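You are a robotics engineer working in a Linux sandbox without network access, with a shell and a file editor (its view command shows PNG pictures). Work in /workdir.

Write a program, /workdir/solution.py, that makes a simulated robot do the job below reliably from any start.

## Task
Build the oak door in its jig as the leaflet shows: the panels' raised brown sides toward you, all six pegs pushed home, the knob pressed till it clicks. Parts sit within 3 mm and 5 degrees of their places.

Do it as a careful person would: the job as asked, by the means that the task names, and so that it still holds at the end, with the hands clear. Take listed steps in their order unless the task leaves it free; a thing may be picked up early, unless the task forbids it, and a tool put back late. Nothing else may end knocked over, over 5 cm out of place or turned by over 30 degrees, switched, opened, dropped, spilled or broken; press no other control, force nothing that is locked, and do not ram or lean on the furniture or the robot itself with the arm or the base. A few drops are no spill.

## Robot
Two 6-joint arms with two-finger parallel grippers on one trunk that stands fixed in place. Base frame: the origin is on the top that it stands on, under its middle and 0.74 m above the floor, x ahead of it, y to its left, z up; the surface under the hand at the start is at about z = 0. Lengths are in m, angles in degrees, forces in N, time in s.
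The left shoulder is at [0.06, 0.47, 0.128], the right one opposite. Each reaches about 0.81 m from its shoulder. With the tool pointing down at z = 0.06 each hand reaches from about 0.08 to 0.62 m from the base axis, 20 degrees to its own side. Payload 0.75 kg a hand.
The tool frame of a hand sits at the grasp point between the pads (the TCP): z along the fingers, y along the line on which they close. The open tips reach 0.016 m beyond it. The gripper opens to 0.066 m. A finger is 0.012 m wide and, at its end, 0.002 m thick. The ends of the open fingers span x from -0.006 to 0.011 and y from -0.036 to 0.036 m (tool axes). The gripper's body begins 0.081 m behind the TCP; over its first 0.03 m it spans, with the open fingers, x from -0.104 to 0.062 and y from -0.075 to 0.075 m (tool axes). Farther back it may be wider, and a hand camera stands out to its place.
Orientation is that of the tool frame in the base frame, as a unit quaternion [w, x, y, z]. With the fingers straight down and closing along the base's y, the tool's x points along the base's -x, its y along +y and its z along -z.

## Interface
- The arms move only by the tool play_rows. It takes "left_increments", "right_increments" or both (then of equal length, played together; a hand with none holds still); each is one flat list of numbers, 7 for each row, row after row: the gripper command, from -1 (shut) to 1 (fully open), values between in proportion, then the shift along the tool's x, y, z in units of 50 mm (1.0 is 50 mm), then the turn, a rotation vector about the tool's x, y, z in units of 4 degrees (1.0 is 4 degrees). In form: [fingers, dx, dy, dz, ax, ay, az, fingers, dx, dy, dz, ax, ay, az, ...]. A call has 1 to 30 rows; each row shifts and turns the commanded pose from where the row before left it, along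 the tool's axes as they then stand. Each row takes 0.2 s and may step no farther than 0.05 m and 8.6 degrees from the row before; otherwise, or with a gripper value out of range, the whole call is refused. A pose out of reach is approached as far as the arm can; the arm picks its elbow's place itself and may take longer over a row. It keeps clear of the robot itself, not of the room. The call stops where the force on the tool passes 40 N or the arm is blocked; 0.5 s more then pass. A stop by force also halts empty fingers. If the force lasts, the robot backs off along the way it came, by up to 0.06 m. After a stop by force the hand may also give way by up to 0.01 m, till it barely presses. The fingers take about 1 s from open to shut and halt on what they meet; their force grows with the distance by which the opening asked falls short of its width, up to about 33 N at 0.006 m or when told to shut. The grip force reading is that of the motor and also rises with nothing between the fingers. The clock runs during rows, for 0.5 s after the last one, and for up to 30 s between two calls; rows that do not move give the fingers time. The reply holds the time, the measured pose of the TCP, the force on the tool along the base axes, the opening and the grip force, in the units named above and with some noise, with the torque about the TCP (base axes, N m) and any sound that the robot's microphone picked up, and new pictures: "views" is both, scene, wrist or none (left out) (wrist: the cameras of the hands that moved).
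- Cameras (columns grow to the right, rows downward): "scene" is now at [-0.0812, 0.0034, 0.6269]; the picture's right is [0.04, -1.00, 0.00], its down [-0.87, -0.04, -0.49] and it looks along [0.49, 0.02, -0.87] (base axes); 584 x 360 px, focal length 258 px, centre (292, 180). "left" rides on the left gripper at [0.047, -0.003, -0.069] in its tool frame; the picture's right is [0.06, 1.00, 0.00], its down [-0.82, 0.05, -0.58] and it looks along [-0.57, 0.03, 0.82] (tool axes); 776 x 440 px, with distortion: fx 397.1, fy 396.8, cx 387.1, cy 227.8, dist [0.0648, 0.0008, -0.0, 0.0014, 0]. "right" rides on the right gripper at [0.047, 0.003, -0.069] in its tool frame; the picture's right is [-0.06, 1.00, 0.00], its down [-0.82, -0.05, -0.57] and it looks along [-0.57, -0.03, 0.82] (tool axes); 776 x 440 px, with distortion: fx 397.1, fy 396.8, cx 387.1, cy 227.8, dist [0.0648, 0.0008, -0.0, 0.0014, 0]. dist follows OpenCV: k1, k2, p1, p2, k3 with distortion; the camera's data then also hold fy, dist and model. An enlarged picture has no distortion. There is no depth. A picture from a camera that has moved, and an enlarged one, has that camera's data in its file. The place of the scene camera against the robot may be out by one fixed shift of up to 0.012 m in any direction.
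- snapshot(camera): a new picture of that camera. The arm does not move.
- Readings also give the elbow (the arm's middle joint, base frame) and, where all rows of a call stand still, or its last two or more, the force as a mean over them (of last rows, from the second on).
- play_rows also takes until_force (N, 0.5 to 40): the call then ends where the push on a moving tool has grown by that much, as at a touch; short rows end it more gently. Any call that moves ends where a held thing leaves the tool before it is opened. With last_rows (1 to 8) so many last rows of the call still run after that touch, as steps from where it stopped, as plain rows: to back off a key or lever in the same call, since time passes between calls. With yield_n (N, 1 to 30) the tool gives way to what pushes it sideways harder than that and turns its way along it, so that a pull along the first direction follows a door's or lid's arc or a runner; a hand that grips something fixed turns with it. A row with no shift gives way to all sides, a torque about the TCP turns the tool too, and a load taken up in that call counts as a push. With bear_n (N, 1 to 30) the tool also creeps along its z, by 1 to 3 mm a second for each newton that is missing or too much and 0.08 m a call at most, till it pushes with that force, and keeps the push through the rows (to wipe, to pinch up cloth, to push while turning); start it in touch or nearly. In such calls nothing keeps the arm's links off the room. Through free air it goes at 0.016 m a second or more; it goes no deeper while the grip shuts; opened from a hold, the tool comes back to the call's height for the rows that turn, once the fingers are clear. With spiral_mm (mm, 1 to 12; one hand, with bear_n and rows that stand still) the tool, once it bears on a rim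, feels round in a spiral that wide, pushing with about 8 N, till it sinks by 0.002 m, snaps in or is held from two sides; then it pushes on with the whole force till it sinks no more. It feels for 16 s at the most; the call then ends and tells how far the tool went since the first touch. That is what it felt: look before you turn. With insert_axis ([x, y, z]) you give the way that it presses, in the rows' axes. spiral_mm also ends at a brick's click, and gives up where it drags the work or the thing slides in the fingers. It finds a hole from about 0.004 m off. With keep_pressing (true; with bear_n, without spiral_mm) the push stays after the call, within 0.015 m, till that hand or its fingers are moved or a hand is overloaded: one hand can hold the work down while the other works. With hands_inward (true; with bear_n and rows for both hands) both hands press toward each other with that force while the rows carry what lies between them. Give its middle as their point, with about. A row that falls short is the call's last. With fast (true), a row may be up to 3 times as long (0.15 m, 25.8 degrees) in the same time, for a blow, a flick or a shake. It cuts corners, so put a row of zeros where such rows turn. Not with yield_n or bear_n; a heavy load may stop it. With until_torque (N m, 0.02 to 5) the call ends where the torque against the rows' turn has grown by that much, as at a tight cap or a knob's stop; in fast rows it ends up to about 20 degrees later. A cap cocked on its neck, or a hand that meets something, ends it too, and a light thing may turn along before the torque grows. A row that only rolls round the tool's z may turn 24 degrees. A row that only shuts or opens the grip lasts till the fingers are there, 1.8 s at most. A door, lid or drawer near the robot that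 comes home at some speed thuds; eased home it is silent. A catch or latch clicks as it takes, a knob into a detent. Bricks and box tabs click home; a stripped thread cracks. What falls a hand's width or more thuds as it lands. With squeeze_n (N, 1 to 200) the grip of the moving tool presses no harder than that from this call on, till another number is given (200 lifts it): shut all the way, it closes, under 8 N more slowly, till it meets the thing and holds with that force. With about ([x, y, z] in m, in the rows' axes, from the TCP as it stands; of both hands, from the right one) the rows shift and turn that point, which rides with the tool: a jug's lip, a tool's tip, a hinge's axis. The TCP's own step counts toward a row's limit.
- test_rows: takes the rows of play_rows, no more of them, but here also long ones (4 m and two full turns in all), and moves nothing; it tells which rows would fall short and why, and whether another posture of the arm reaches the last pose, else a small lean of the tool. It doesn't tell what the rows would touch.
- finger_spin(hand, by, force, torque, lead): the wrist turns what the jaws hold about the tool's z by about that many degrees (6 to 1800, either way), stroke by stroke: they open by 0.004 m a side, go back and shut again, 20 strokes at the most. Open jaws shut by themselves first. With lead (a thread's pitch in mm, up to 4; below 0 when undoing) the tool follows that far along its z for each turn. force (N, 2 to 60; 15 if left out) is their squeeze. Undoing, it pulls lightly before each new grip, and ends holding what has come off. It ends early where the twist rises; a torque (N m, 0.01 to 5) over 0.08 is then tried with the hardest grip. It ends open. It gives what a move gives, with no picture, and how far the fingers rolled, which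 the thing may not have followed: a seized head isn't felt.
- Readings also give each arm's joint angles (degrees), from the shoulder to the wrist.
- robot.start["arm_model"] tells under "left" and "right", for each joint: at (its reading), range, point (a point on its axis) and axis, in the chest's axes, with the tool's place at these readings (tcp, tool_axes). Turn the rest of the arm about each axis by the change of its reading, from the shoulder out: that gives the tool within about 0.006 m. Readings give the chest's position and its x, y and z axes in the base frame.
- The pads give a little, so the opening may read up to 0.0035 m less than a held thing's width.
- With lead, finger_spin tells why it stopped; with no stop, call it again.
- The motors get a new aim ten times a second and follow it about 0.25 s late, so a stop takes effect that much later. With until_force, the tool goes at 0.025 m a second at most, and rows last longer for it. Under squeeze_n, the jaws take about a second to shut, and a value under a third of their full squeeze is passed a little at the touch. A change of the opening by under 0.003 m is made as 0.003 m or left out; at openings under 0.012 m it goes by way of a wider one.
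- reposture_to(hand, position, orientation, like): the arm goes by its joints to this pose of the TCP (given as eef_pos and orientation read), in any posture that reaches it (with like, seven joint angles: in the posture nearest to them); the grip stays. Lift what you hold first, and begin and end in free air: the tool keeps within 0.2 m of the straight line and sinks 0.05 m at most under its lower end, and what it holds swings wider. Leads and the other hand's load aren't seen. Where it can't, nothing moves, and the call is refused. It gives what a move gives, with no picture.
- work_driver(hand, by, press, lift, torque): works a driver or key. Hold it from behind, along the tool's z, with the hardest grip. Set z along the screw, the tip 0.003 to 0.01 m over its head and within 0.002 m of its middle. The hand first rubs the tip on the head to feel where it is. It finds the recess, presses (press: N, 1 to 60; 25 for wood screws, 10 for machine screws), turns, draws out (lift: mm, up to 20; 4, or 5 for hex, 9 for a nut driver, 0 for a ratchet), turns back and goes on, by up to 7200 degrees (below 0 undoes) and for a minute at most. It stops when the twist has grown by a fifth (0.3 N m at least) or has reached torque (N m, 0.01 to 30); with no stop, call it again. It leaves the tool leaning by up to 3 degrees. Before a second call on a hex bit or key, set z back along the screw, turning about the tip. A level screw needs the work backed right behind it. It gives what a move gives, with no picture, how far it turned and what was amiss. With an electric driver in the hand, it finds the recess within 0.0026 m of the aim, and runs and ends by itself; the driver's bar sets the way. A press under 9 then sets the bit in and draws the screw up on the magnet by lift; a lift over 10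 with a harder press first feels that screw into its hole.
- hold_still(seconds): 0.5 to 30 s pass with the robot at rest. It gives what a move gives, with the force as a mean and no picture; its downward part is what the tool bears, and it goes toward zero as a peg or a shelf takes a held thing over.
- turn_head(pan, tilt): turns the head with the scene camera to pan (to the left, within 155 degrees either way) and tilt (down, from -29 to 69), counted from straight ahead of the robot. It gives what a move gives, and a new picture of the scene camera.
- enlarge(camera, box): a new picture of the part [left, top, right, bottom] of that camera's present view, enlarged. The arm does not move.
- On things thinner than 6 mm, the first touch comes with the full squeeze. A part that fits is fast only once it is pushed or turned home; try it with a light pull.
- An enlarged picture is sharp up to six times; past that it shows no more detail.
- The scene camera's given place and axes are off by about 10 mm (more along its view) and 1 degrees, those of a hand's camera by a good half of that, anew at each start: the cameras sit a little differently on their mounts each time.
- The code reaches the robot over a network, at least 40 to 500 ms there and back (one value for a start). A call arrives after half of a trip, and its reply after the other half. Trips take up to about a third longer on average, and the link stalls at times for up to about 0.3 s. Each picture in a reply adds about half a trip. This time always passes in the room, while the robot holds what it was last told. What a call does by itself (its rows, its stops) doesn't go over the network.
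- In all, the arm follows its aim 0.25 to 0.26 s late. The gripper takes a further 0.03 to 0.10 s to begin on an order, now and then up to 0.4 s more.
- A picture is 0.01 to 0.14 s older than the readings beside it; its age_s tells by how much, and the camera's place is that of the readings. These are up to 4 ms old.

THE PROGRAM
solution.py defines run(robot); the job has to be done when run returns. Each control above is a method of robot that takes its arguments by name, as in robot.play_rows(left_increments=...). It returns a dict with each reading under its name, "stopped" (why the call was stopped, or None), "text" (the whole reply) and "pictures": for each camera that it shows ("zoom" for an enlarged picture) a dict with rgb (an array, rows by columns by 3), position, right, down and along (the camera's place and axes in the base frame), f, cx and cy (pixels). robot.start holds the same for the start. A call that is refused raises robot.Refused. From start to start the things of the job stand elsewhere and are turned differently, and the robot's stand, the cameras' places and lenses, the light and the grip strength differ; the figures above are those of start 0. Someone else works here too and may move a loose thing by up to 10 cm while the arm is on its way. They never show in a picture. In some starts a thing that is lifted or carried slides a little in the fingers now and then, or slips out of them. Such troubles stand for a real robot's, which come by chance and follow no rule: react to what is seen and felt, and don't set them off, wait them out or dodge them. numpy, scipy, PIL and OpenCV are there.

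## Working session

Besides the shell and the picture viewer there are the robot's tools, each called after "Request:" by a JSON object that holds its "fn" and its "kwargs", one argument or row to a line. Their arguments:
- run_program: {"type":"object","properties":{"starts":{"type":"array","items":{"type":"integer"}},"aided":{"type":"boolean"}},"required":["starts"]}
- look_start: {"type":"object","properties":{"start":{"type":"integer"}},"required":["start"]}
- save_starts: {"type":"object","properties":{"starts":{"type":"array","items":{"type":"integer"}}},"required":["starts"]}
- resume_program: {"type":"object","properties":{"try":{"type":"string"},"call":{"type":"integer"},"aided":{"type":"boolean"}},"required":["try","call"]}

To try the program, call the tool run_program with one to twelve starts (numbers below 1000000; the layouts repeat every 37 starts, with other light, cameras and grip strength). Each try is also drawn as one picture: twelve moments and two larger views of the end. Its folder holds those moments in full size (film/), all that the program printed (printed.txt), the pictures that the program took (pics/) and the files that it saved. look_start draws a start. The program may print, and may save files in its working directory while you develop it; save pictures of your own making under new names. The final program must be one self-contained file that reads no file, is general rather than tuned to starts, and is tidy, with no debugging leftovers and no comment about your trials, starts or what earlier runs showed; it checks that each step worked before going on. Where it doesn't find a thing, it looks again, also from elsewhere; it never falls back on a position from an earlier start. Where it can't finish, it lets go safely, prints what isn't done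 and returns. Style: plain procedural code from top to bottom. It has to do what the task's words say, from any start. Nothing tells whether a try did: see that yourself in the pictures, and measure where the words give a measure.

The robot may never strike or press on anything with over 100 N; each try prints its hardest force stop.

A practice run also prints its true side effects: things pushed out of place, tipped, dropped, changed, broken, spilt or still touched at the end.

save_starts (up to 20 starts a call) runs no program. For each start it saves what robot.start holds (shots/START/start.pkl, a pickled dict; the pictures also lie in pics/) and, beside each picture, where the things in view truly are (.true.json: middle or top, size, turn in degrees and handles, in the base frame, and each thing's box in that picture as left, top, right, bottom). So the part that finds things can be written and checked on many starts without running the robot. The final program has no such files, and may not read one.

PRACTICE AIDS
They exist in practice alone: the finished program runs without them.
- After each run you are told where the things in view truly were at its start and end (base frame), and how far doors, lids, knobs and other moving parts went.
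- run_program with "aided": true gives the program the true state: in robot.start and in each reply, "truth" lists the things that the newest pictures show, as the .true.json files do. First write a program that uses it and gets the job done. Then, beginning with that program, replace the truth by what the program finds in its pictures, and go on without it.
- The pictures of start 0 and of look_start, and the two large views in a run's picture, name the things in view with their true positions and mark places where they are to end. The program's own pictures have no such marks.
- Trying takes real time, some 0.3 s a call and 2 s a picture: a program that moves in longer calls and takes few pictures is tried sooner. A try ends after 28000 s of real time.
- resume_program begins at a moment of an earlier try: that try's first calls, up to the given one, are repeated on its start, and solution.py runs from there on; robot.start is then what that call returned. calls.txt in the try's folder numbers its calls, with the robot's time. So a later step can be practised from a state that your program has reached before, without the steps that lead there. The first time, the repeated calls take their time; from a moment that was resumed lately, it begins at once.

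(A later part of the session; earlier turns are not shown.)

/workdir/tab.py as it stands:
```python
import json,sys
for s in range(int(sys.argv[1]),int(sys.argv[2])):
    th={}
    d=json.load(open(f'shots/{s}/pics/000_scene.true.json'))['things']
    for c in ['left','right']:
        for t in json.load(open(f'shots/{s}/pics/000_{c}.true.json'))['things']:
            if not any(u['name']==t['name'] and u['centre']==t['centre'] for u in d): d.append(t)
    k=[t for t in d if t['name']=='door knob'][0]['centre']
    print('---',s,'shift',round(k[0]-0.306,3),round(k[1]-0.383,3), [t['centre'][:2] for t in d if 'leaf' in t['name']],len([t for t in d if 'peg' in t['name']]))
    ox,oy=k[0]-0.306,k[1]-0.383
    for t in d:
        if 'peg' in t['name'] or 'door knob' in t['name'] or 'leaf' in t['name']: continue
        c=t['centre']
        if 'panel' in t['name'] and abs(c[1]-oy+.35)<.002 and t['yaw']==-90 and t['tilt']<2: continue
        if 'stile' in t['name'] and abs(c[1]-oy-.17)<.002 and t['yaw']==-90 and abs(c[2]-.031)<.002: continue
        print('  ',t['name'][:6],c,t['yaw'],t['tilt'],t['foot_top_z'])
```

View /workdir/v/l0.png

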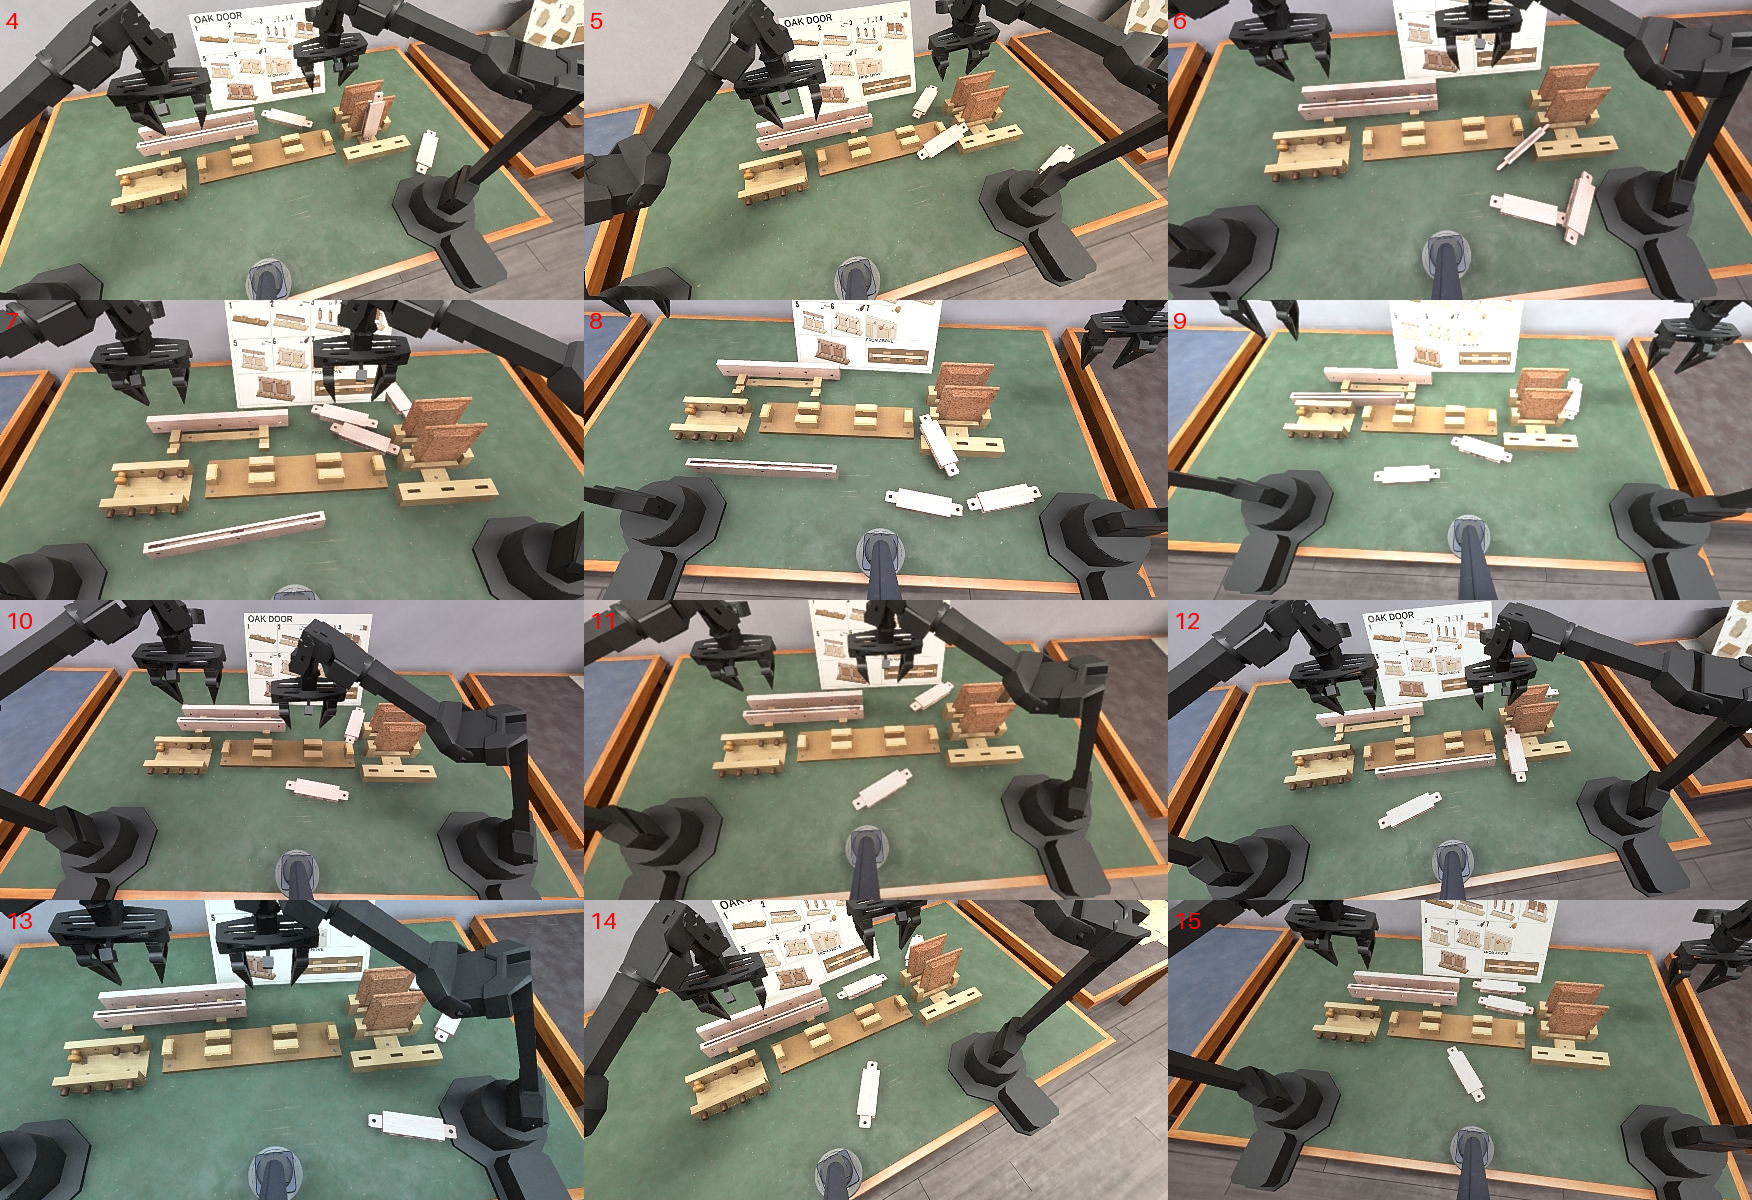

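View /workdir/v/l1.png

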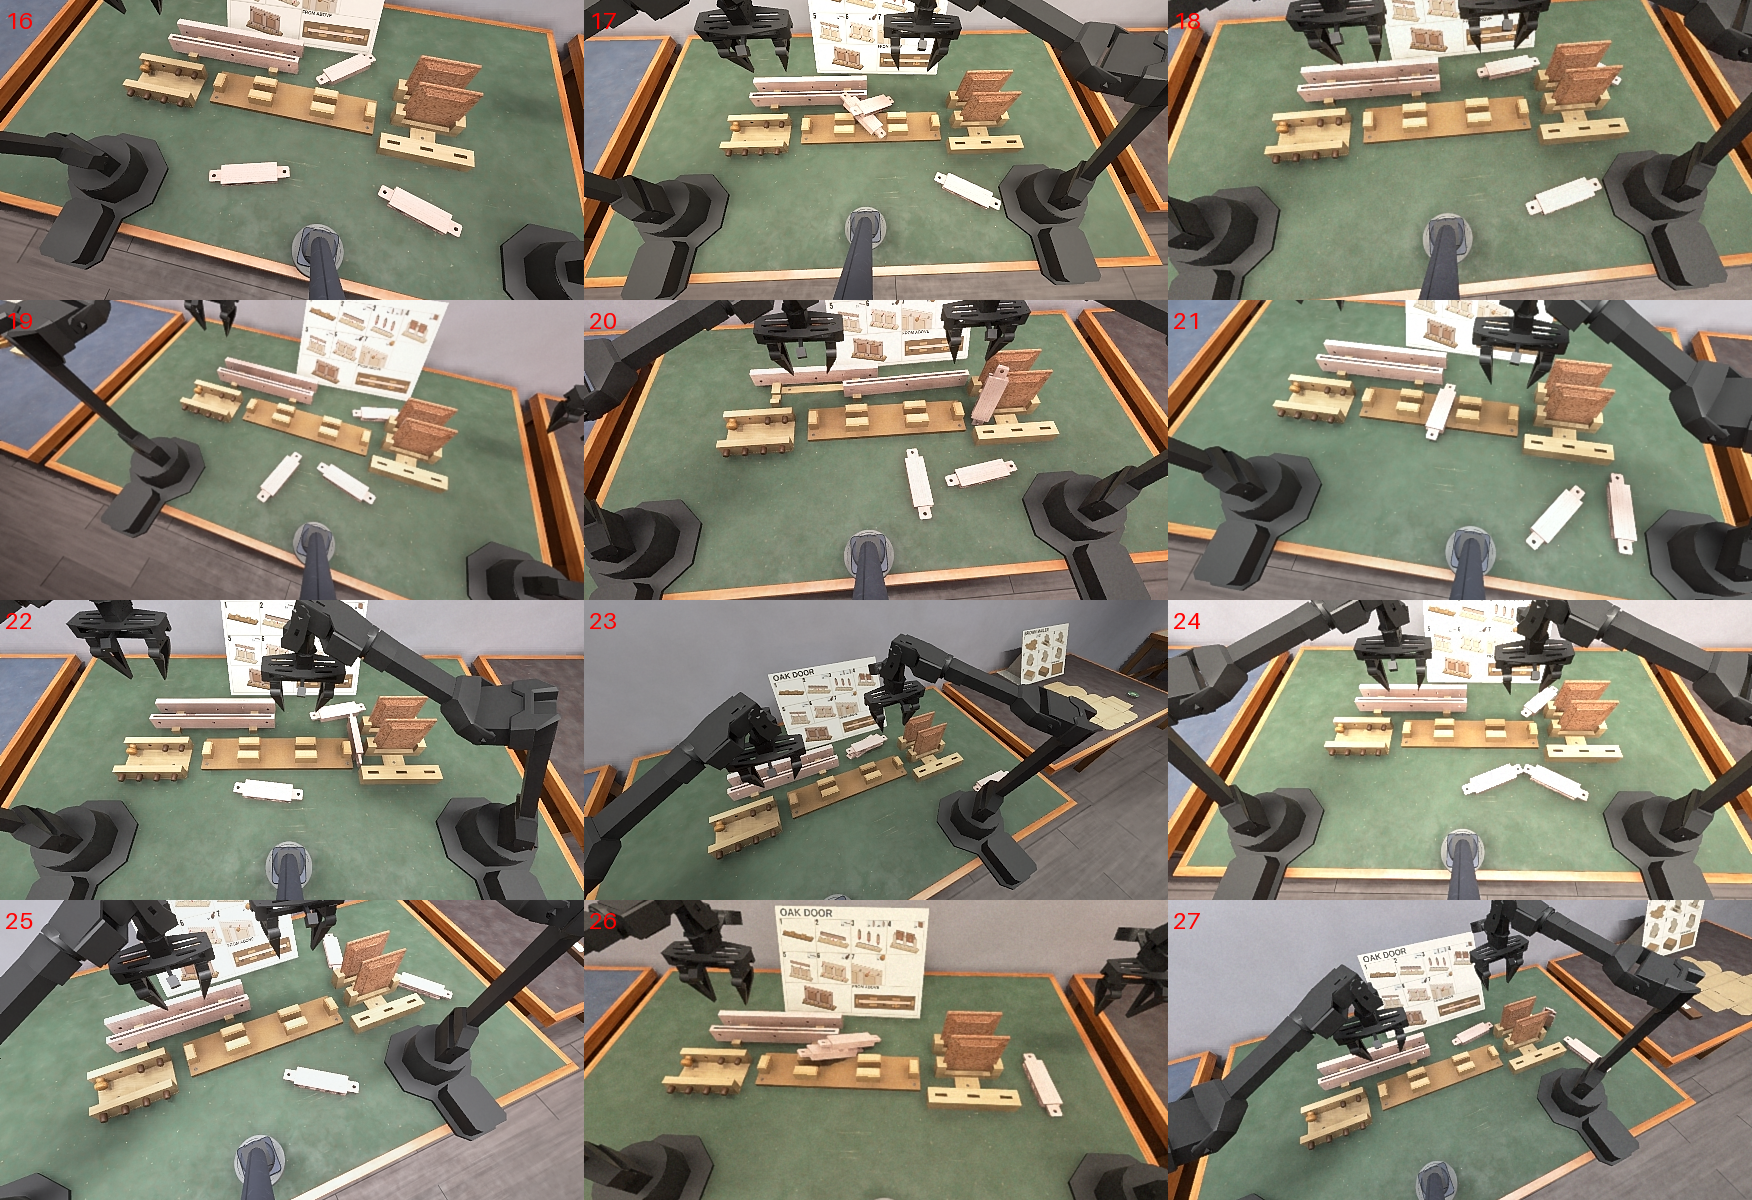

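View /workdir/v/l2.png

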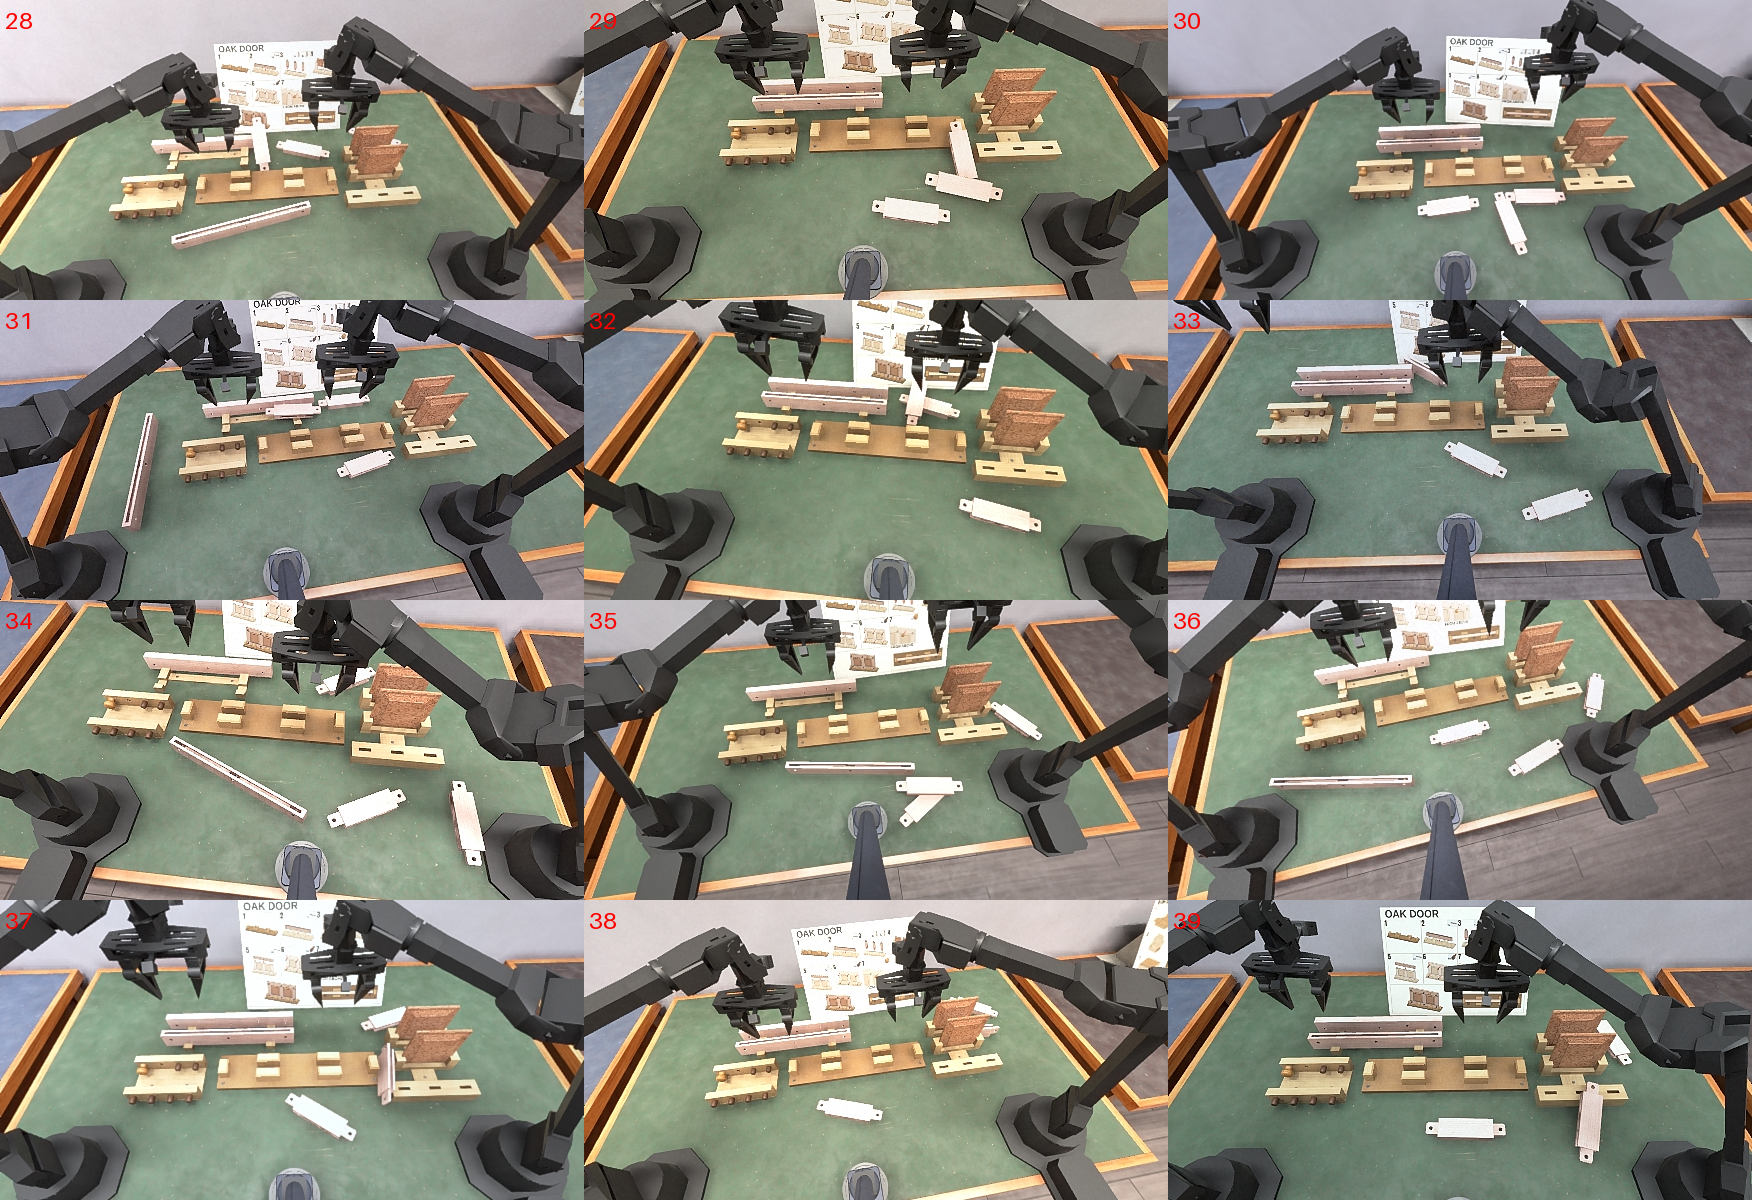

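```bash
cd /workdir
cat > solution.py <<'E'
import numpy as np, time, os
from scipy.spatial.transform import Rotation as Ro
def run(robot):
    print('truth',robot.start.get('truth')[:5])
    def show(tag,r,t0,h='right'):
        q=r[h+'_orientation']
        print(f"{tag:14s} t={r['time']:.2f} real={time.time()-t0:.2f}",r[h+'_eef_pos'],q,r[h+'_joint angles'],r[h+'_ft_force'],r['stopped'])
    def go(tag,rows,**k):
        t0=time.time()
        r=robot.play_rows(right_increments=[float(v) for x in rows for v in x],views='none',**k)
        show(tag,r,t0); return r
    show('start',robot.start,time.time())
    for i in range(3): r=go('zero',[[1,0,0,0,0,0,0]])
    print(r['text']); print(list(r.keys()))
    r=go('down50',[[1,0,0,.25,0,0,0]]*4)
    for i in range(2): r=go('zero',[[1,0,0,0,0,0,0]]*3)
    for ax in range(3):
        for sg in (1,-1):
            for i in range(6):
                row=[1,0,0,0,0,0,0]; row[1+ax]=sg*0.02
                go(f'ax{ax} {sg}mm',[row,[1,0,0,0,0,0,0]])
    for ax in range(3):
        for sg in (1,-1):
            for i in range(3):
                row=[1,0,0,0,0,0,0]; row[4+ax]=sg*0.25
                go(f'rot{ax} {sg}deg',[row,[1,0,0,0,0,0,0]])
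    go('long',[[1,0,0,0,0,0,0]]*30)
    for i in range(2):
        t0=time.time(); r=robot.snapshot(camera='right'); print('snap',time.time()-t0, list(r.keys()))
        t0=time.time(); r=robot.snapshot(camera='scene'); print('snap',time.time()-t0)
        t0=time.time(); r=robot.enlarge(camera='right',box=[200,100,500,270]); print('zoom',time.time()-t0,r['pictures']['zoom']['rgb'].shape)
        t0=time.time(); r=robot.enlarge(camera='right',box=[0,0,776,440]); print('zoom',time.time()-t0,{k:(v.shape if k=='rgb' else v) for k,v in r['pictures']['zoom'].items()})
        t0=time.time(); r=robot.enlarge(camera='scene',box=[200,100,300,200]); print('zoom',time.time()-t0,r['pictures']['zoom']['rgb'].shape)
    t0=time.time(); a=np.random.rand(1000,1000); 
    for i in range(10): a@a
    print('matmul',time.time()-t0)
    t0=time.time(); s=0
    for i in range(5000000): s+=i
    print('loop',time.time()-t0)
E
python3 -c "
import numpy as np,time
t0=time.time(); a=np.random.rand(1000,1000)
for i in range(10): a@a
print('matmul',time.time()-t0)
def f():
    t0=time.time(); s=0
    for i in range(5000000): s+=i
    print('loop',time.time()-t0)
f()"
```

```text
matmul 0.13912749290466309
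loop 0.12581396102905273
```

Request:
{"fn": "run_program", "kwargs": {
  "starts": [0,1,2],
  "aided": true
}}

```text
start 0: the program ran to its end; ended at 74 s after 71 calls; force stops 0; side effects: none; picture: runs/005_start0/film.png
truly, at the start (base frame, m): plain door stile middle [0.4, 0.17, 0.031], turned -90.0 degrees; knob stile middle [0.46, 0.17, 0.031], turned -90.0 degrees; end rail middle [0.17, -0.065, 0.01], turned 146.0 degrees; double-grooved rail middle [0.274, -0.241, 0.032], turned 90.0 degrees; end rail middle [0.469, -0.301, 0.01], turned -161.0 degrees; raised door panel middle [0.308, -0.35, 0.08], turned -90.0 degrees; raised door panel middle [0.383, -0.35, 0.08], turned -90.0 degrees; walnut peg middle [0.227, 0.248, 0.03], turned -90.0 degrees; walnut peg middle [0.227, 0.293, 0.03], turned -90.0 degrees; walnut peg middle [0.227, 0.338, 0.03], turned -90.0 degrees; walnut peg middle [0.227, 0.383, 0.03], turned -90.0 degrees; walnut peg middle [0.317, 0.248, 0.03], turned -90.0 degrees; walnut peg middle [0.317, 0.293, 0.03], turned -90.0 degrees; door knob middle [0.306, 0.383, 0.029], turned -90.0 degrees; door leaflet middle [0.624, -0.08, 0.133], turned -90.0 degrees
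truly, at the end (base frame, m): plain door stile middle [0.4, 0.17, 0.031], turned -90.0 degrees; knob stile middle [0.46, 0.17, 0.031], turned -90.0 degrees; end rail middle [0.17, -0.065, 0.01], turned 146.0 degrees; double-grooved rail middle [0.274, -0.241, 0.032], turned 90.0 degrees; end rail middle [0.469, -0.301, 0.01], turned -161.0 degrees; raised door panel middle [0.308, -0.35, 0.08], turned -90.0 degrees; raised door panel middle [0.383, -0.35, 0.08], turned -90.0 degrees; walnut peg middle [0.227, 0.248, 0.03], turned -90.0 degrees; walnut peg middle [0.227, 0.293, 0.03], turned -90.0 degrees; walnut peg middle [0.227, 0.338, 0.03], turned -90.0 degrees; walnut peg middle [0.227, 0.383, 0.03], turned -90.0 degrees; walnut peg middle [0.317, 0.248, 0.03], turned -90.0 degrees; walnut peg middle [0.317, 0.293, 0.03], turned -90.0 degrees; door knob middle [0.306, 0.383, 0.029], turned -90.0 degrees; door leaflet middle [0.624, -0.08, 0.133], turned -90.0 degrees
55.1, 2.2, 97.1, 53.7] [-6.2, -6.1, -3.1] None
rot1 -1deg     t=56.00 real=0.37 [0.3478, -0.0682, 0.1822] [-0.023, -0.001, 1.0, -0.005] [53.7, 30.2, 0.0, 55.1, 1.8, 96.8, 53.7] [2.4, 2.4, 2.3] None
rot1 -1deg     t=57.00 real=0.48 [0.3489, -0.0683, 0.1771] [-0.017, -0.001, 1.0, -0.009] [53.9, 30.2, 0.0, 56.1, 1.0, 95.7, 53.8] [5.1, 6.7, 2.6] None
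rot1 -1deg     t=58.10 real=0.51 [0.3491, -0.068, 0.1742] [-0.011, 0.0, 1.0, -0.012] [54.2, 30.2, 0.0, 56.6, 0.2, 95.1, 54.1] [5.2, 7.3, 2.8] None
rot2 1deg      t=59.20 real=0.40 [0.3493, -0.0681, 0.172] [-0.011, 0.009, 1.0, -0.013] [54.2, 30.2, 0.0, 57.1, 0.2, 94.6, 55.2] [5.0, 7.8, 1.9] None
rot2 1deg      t=60.20 real=0.61 [0.3492, -0.0681, 0.1721] [-0.011, 0.017, 1.0, -0.013] [54.2, 30.2, 0.0, 57.1, 0.2, 94.6, 56.2] [3.9, 6.1, 1.9] None
rot2 1deg      t=61.30 real=0.40 [0.3491, -0.0681, 0.1722] [-0.01, 0.025, 1.0, -0.013] [54.2, 30.1, 0.0, 57.1, 0.2, 94.6, 57.0] [4.4, 5.5, 2.4] None
rot2 -1deg     t=62.40 real=0.40 [0.349, -0.0681, 0.1723] [-0.011, 0.018, 1.0, -0.013] [54.2, 30.1, 0.0, 57.2, 0.2, 94.6, 56.3] [4.4, 5.1, 1.3] None
rot2 -1deg     t=63.50 real=0.38 [0.349, -0.0682, 0.1725] [-0.011, 0.012, 1.0, -0.012] [54.2, 30.1, 0.0, 57.2, 0.2, 94.6, 55.5] [4.2, 3.8, 1.0] None
rot2 -1deg     t=64.50 real=0.53 [0.3488, -0.068, 0.1727] [-0.01, 0.001, 1.0, -0.012] [54.2, 30.0, 0.0, 57.2, 0.2, 94.6, 54.2] [4.0, 6.0, 2.2] None
long           t=71.20 real=2.17 [0.3487, -0.068, 0.1738] [-0.01, 0.0, 1.0, -0.011] [54.2, 29.9, 0.0, 57.3, 0.2, 94.5, 54.2] [2.4, 4.2, 0.7] None
snap 0.8092751502990723 ['stopped', 'text', 'taken', 'truth', 'pictures']
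snap 0.4111011028289795
zoom 0.595977783203125 (443, 776, 3)
zoom 0.6347742080688477 {'position': array([ 0.3035, -0.0633,  0.2425]), 'right': array([ 0.0598,  0.9979, -0.0227]), 'down': array([ 0.828 , -0.0369,  0.5595]), 'along': array([ 0.5576, -0.0522, -0.8284]), 'f': 406.7, 'cx': 388.4, 'cy': 228.7, 'age_s': 0.016, 'rgb': (443, 776, 3)}
zoom 0.39746665954589844 (360, 584, 3)
snap 0.6352095603942871 ['stopped', 'text', 'taken', 'truth', 'pictures']
snap 0.42824721336364746
zoom 0.5771632194519043 (443, 776, 3)
zoom 0.6947906017303467 {'position': array([ 0.3035, -0.0633,  0.2427]), 'right': array([ 0.0597,  0.998 , -0.0223]), 'down': array([ 0.8278, -0.037 ,  0.5597]), 'along': array([ 0.5578, -0.0519, -0.8283]), 'f': 406.7, 'cx': 388.4, 'cy': 228.7, 'age_s': 0.016, 'rgb': (443, 776, 3)}
zoom 0.4146082401275635 (360, 584, 3)
matmul 0.2358689308166504
loop 0.129624605178833

start 1: the program ran to its end; ended at 75 s after 71 calls; force stops 0; side effects: none; picture: runs/005_start1/film.png
truly, at the start (base frame, m): plain door stile middle [0.45, 0.17, 0.031], turned -90.0 degrees; knob stile middle [0.51, 0.17, 0.031], turned -90.0 degrees; end rail middle [0.531, -0.484, 0.01], turned -37.0 degrees; double-grooved rail middle [0.397, -0.425, 0.026], turned 90.0 degrees; end rail middle [0.194, 0.02, 0.01], turned -20.0 degrees; raised door panel middle [0.357, -0.35, 0.08], turned -90.0 degrees; raised door panel middle [0.433, -0.35, 0.08], turned -90.0 degrees; walnut peg middle [0.277, 0.248, 0.03], turned -90.0 degrees; walnut peg middle [0.277, 0.292, 0.03], turned -90.0 degrees; walnut peg middle [0.277, 0.338, 0.03], turned -90.0 degrees; walnut peg middle [0.277, 0.383, 0.03], turned -90.0 degrees; walnut peg middle [0.367, 0.247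, 0.03], turned -90.0 degrees; walnut peg middle [0.367, 0.293, 0.03], turned -90.0 degrees; door knob middle [0.356, 0.383, 0.029], turned -90.0 degrees; door leaflet middle [0.671, -0.081, 0.133], turned -87.0 degrees
truly, at the end (base frame, m): plain door stile middle [0.45, 0.17, 0.031], turned -90.0 degrees; knob stile middle [0.51, 0.17, 0.031], turned -90.0 degrees; end rail middle [0.531, -0.484, 0.01], turned -37.0 degrees; double-grooved rail middle [0.397, -0.425, 0.026], turned 90.0 degrees; end rail middle [0.194, 0.02, 0.01], turned -20.0 degrees; raised door panel middle [0.357, -0.35, 0.08], turned -90.0 degrees; raised door panel middle [0.433, -0.35, 0.08], turned -90.0 degrees; walnut peg middle [0.277, 0.248, 0.03], turned -90.0 degrees; walnut peg middle [0.277, 0.292, 0.03], turned -90.0 degrees; walnut peg middle [0.277, 0.338, 0.03], turned -90.0 degrees; walnut peg middle [0.277, 0.383, 0.03], turned -90.0 degrees; walnut peg middle [0.367, 0.247, 0.03], turned -90.0 degrees; walnut peg middle [0.367, 0.293, 0.03], turned -90.0 degrees; door knob middle [0.356, 0.383, 0.029], turned -90.0 degrees; door leaflet middle [0.671, -0.081, 0.133], turned -87.0 degrees
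 50.5] [-3.8, -3.7, -2.7] None
rot1 -1deg     t=56.90 real=0.43 [0.3317, -0.1254, 0.1822] [-0.025, -0.003, 1.0, -0.007] [50.9, 17.7, 0.0, 75.0, 1.8, 89.8, 50.5] [-0.5, -0.7, -0.1] None
rot1 -1deg     t=58.00 real=0.51 [0.3329, -0.1239, 0.1797] [-0.018, -0.002, 1.0, -0.007] [51.3, 17.7, 0.0, 75.5, 1.1, 88.7, 50.9] [3.5, 5.0, 2.3] None
rot1 -1deg     t=59.10 real=0.37 [0.3339, -0.1234, 0.1772] [-0.01, -0.002, 1.0, -0.009] [51.5, 17.6, 0.0, 76.0, 0.4, 87.9, 51.2] [4.5, 6.4, 1.5] None
rot2 1deg      t=60.20 real=0.49 [0.3339, -0.123, 0.1772] [-0.008, 0.007, 1.0, -0.01] [51.7, 17.6, 0.0, 76.0, 0.1, 87.8, 52.4] [4.0, 5.1, 1.3] None
rot2 1deg      t=61.30 real=0.57 [0.3334, -0.1229, 0.1773] [-0.008, 0.016, 1.0, -0.009] [51.7, 17.6, 0.0, 76.1, 0.1, 87.8, 53.5] [3.2, 3.4, 0.3] None
rot2 1deg      t=62.40 real=0.39 [0.3332, -0.1229, 0.1774] [-0.008, 0.024, 1.0, -0.009] [51.7, 17.6, 0.0, 76.1, 0.1, 87.8, 54.4] [1.2, 2.6, -0.3] None
rot2 -1deg     t=63.50 real=0.37 [0.3331, -0.1229, 0.1775] [-0.008, 0.019, 1.0, -0.009] [51.8, 17.5, 0.0, 76.1, 0.1, 87.8, 53.9] [2.3, 2.2, 0.1] None
rot2 -1deg     t=64.60 real=0.52 [0.3331, -0.1229, 0.1776] [-0.008, 0.012, 1.0, -0.009] [51.8, 17.5, 0.0, 76.1, 0.1, 87.8, 53.1] [1.5, 1.8, -0.5] None
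rot2 -1deg     t=65.80 real=0.40 [0.333, -0.1229, 0.1777] [-0.008, 0.003, 1.0, -0.01] [51.8, 17.5, 0.0, 76.1, 0.1, 87.8, 52.0] [1.9, 2.0, 0.2] None
long           t=72.40 real=2.36 [0.3325, -0.1228, 0.1784] [-0.008, 0.003, 1.0, -0.009] [51.8, 17.4, 0.0, 76.1, 0.1, 87.8, 52.0] [2.4, 0.6, 1.1] None
snap 0.9049413204193115 ['stopped', 'text', 'taken', 'truth', 'pictures']
snap 0.488328218460083
zoom 0.7485620975494385 (443, 776, 3)
zoom 0.7616109848022461 {'position': array([ 0.2906, -0.1198,  0.241 ]), 'right': array([ 0.0641,  0.9978, -0.0176]), 'down': array([ 0.8251, -0.043 ,  0.5633]), 'along': array([ 0.5614, -0.0506, -0.826 ]), 'f': 406.7, 'cx': 388.4, 'cy': 228.7, 'age_s': 0.04, 'rgb': (443, 776, 3)}
zoom 0.39786458015441895 (360, 584, 3)
snap 0.6584112644195557 ['stopped', 'text', 'taken', 'truth', 'pictures']
snap 0.39455342292785645
zoom 0.5528240203857422 (443, 776, 3)
zoom 0.6150801181793213 {'position': array([ 0.2905, -0.1198,  0.2412]), 'right': array([ 0.064 ,  0.9978, -0.0174]), 'down': array([ 0.825 , -0.043 ,  0.5634]), 'along': array([ 0.5615, -0.0504, -0.8259]), 'f': 406.7, 'cx': 388.4, 'cy': 228.7, 'age_s': 0.023, 'rgb': (443, 776, 3)}
zoom 0.38414788246154785 (360, 584, 3)
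matmul 0.22417235374450684
loop 0.1292870044708252

start 2: the program ran to its end; ended at 74 s after 71 calls; force stops 0; side effects: none; picture: runs/005_start2/film.png
truly, at the start (base frame, m): plain door stile middle [0.45, 0.22, 0.031], turned -90.0 degrees; knob stile middle [0.51, 0.22, 0.031], turned -90.0 degrees; double-grooved rail middle [0.205, -0.299, 0.029], turned -105.0 degrees; end rail middle [0.197, -0.019, 0.01], turned -2.0 degrees; raised door panel middle [0.358, -0.3, 0.08], turned -90.0 degrees; raised door panel middle [0.433, -0.3, 0.08], turned -90.0 degrees; walnut peg middle [0.277, 0.298, 0.03], turned -90.0 degrees; walnut peg middle [0.277, 0.343, 0.03], turned -90.0 degrees; walnut peg middle [0.277, 0.388, 0.03], turned -90.0 degrees; walnut peg middle [0.277, 0.433, 0.03], turned -90.0 degrees; walnut peg middle [0.367, 0.298, 0.03], turned -90.0 degrees; walnut peg middle [0.367, 0.343, 0.03], turned -90.0 degrees; door knob middle [0.356, 0.433, 0.029], turned -90.0 degrees; door leaflet middle [0.663, -0.006, 0.133], turned -91.0 degrees
truly, at the end (base frame, m): plain door stile middle [0.45, 0.22, 0.031], turned -90.0 degrees; knob stile middle [0.51, 0.22, 0.031], turned -90.0 degrees; end rail middle [0.461, -0.437, 0.01], turned 102.0 degrees; double-grooved rail middle [0.205, -0.299, 0.029], turned -105.0 degrees; end rail middle [0.197, -0.019, 0.01], turned -2.0 degrees; raised door panel middle [0.358, -0.3, 0.08], turned -90.0 degrees; raised door panel middle [0.433, -0.3, 0.08], turned -90.0 degrees; walnut peg middle [0.277, 0.298, 0.03], turned -90.0 degrees; walnut peg middle [0.277, 0.343, 0.03], turned -90.0 degrees; walnut peg middle [0.277, 0.388, 0.03], turned -90.0 degrees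; walnut peg middle [0.277, 0.433, 0.03], turned -90.0 degrees; walnut peg middle [0.367, 0.298, 0.03], turned -90.0 degrees; walnut peg middle [0.367, 0.343, 0.03], turned -90.0 degrees; door knob middle [0.356, 0.433, 0.029], turned -90.0 degrees; door leaflet middle [0.663, -0.006, 0.133], turned -91.0 degrees
1, -4.0] None
rot1 -1deg     t=56.00 real=0.42 [0.3526, -0.0383, 0.1689] [-0.031, 0.0, 0.999, -0.014] [55.1, 39.5, 0.0, 41.6, 2.1, 102.2, 55.5] [4.6, 5.5, 2.9] None
rot1 -1deg     t=57.10 real=0.40 [0.3535, -0.0385, 0.1644] [-0.023, 0.001, 1.0, -0.019] [55.5, 39.4, 0.0, 42.7, 0.9, 101.2, 55.6] [2.6, 3.9, 0.5] None
rot1 -1deg     t=58.40 real=0.46 [0.3535, -0.038, 0.16] [-0.016, 0.001, 1.0, -0.024] [55.8, 39.2, 0.0, 43.7, 0.0, 100.4, 55.9] [5.7, 8.6, 2.5] None
rot2 1deg      t=59.40 real=0.38 [0.3537, -0.0378, 0.1592] [-0.015, 0.008, 1.0, -0.023] [55.8, 39.2, 0.0, 44.0, 0.0, 100.0, 56.7] [7.7, 11.6, 3.0] None
rot2 1deg      t=60.50 real=0.62 [0.3537, -0.0377, 0.1592] [-0.014, 0.016, 1.0, -0.022] [55.8, 39.1, 0.0, 44.1, 0.0, 99.8, 57.7] [8.0, 11.3, 2.7] None
rot2 1deg      t=61.60 real=0.37 [0.3536, -0.0383, 0.1596] [-0.014, 0.025, 0.999, -0.024] [55.9, 39.1, 0.0, 44.0, -0.1, 100.1, 58.7] [0.2, -0.7, -2.9] None
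rot2 -1deg     t=62.60 real=0.36 [0.3535, -0.0381, 0.1596] [-0.014, 0.019, 0.999, -0.023] [55.9, 39.0, 0.0, 44.1, -0.1, 100.0, 57.9] [7.7, 10.8, 3.9] None
rot2 -1deg     t=63.70 real=0.37 [0.3535, -0.038, 0.1596] [-0.013, 0.012, 1.0, -0.022] [55.9, 39.0, 0.0, 44.3, -0.1, 99.8, 57.1] [7.5, 10.8, 2.5] None
rot2 -1deg     t=64.80 real=0.39 [0.3531, -0.0381, 0.16] [-0.014, 0.002, 1.0, -0.023] [55.9, 39.0, 0.0, 44.2, -0.1, 100.0, 56.1] [-1.1, -2.3, -3.6] None
long           t=71.50 real=2.16 [0.3531, -0.0378, 0.1629] [-0.013, 0.002, 1.0, -0.022] [55.9, 38.8, 0.0, 43.9, -0.1, 100.1, 56.1] [1.0, -0.2, -2.0] None
snap 0.806196928024292 ['stopped', 'text', 'taken', 'truth', 'pictures']
snap 0.4085211753845215
zoom 0.5896646976470947 (443, 776, 3)
zoom 0.7459278106689453 {'position': array([ 0.3069, -0.0318,  0.2318]), 'right': array([ 0.0632,  0.997 , -0.0447]), 'down': array([ 0.8309, -0.0278,  0.5556]), 'along': array([ 0.5527, -0.0722, -0.8302]), 'f': 406.7, 'cx': 388.4, 'cy': 228.7, 'age_s': 0.025, 'rgb': (443, 776, 3)}
zoom 0.40065765380859375 (360, 584, 3)
snap 0.6995573043823242 ['stopped', 'text', 'taken', 'truth', 'pictures']
snap 0.4255967140197754
zoom 0.5584731101989746 (443, 776, 3)
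zoom 0.6411759853363037 {'position': array([ 0.3069, -0.0318,  0.2321]), 'right': array([ 0.0631,  0.997 , -0.0442]), 'down': array([ 0.8307, -0.028 ,  0.5559]), 'along': array([ 0.5531, -0.0718, -0.8301]), 'f': 406.7, 'cx': 388.4, 'cy': 228.7, 'age_s': 0.023, 'rgb': (443, 776, 3)}
zoom 0.3540177345275879 (360, 584, 3)
matmul 0.2267003059387207
loop 0.1302800178527832
```

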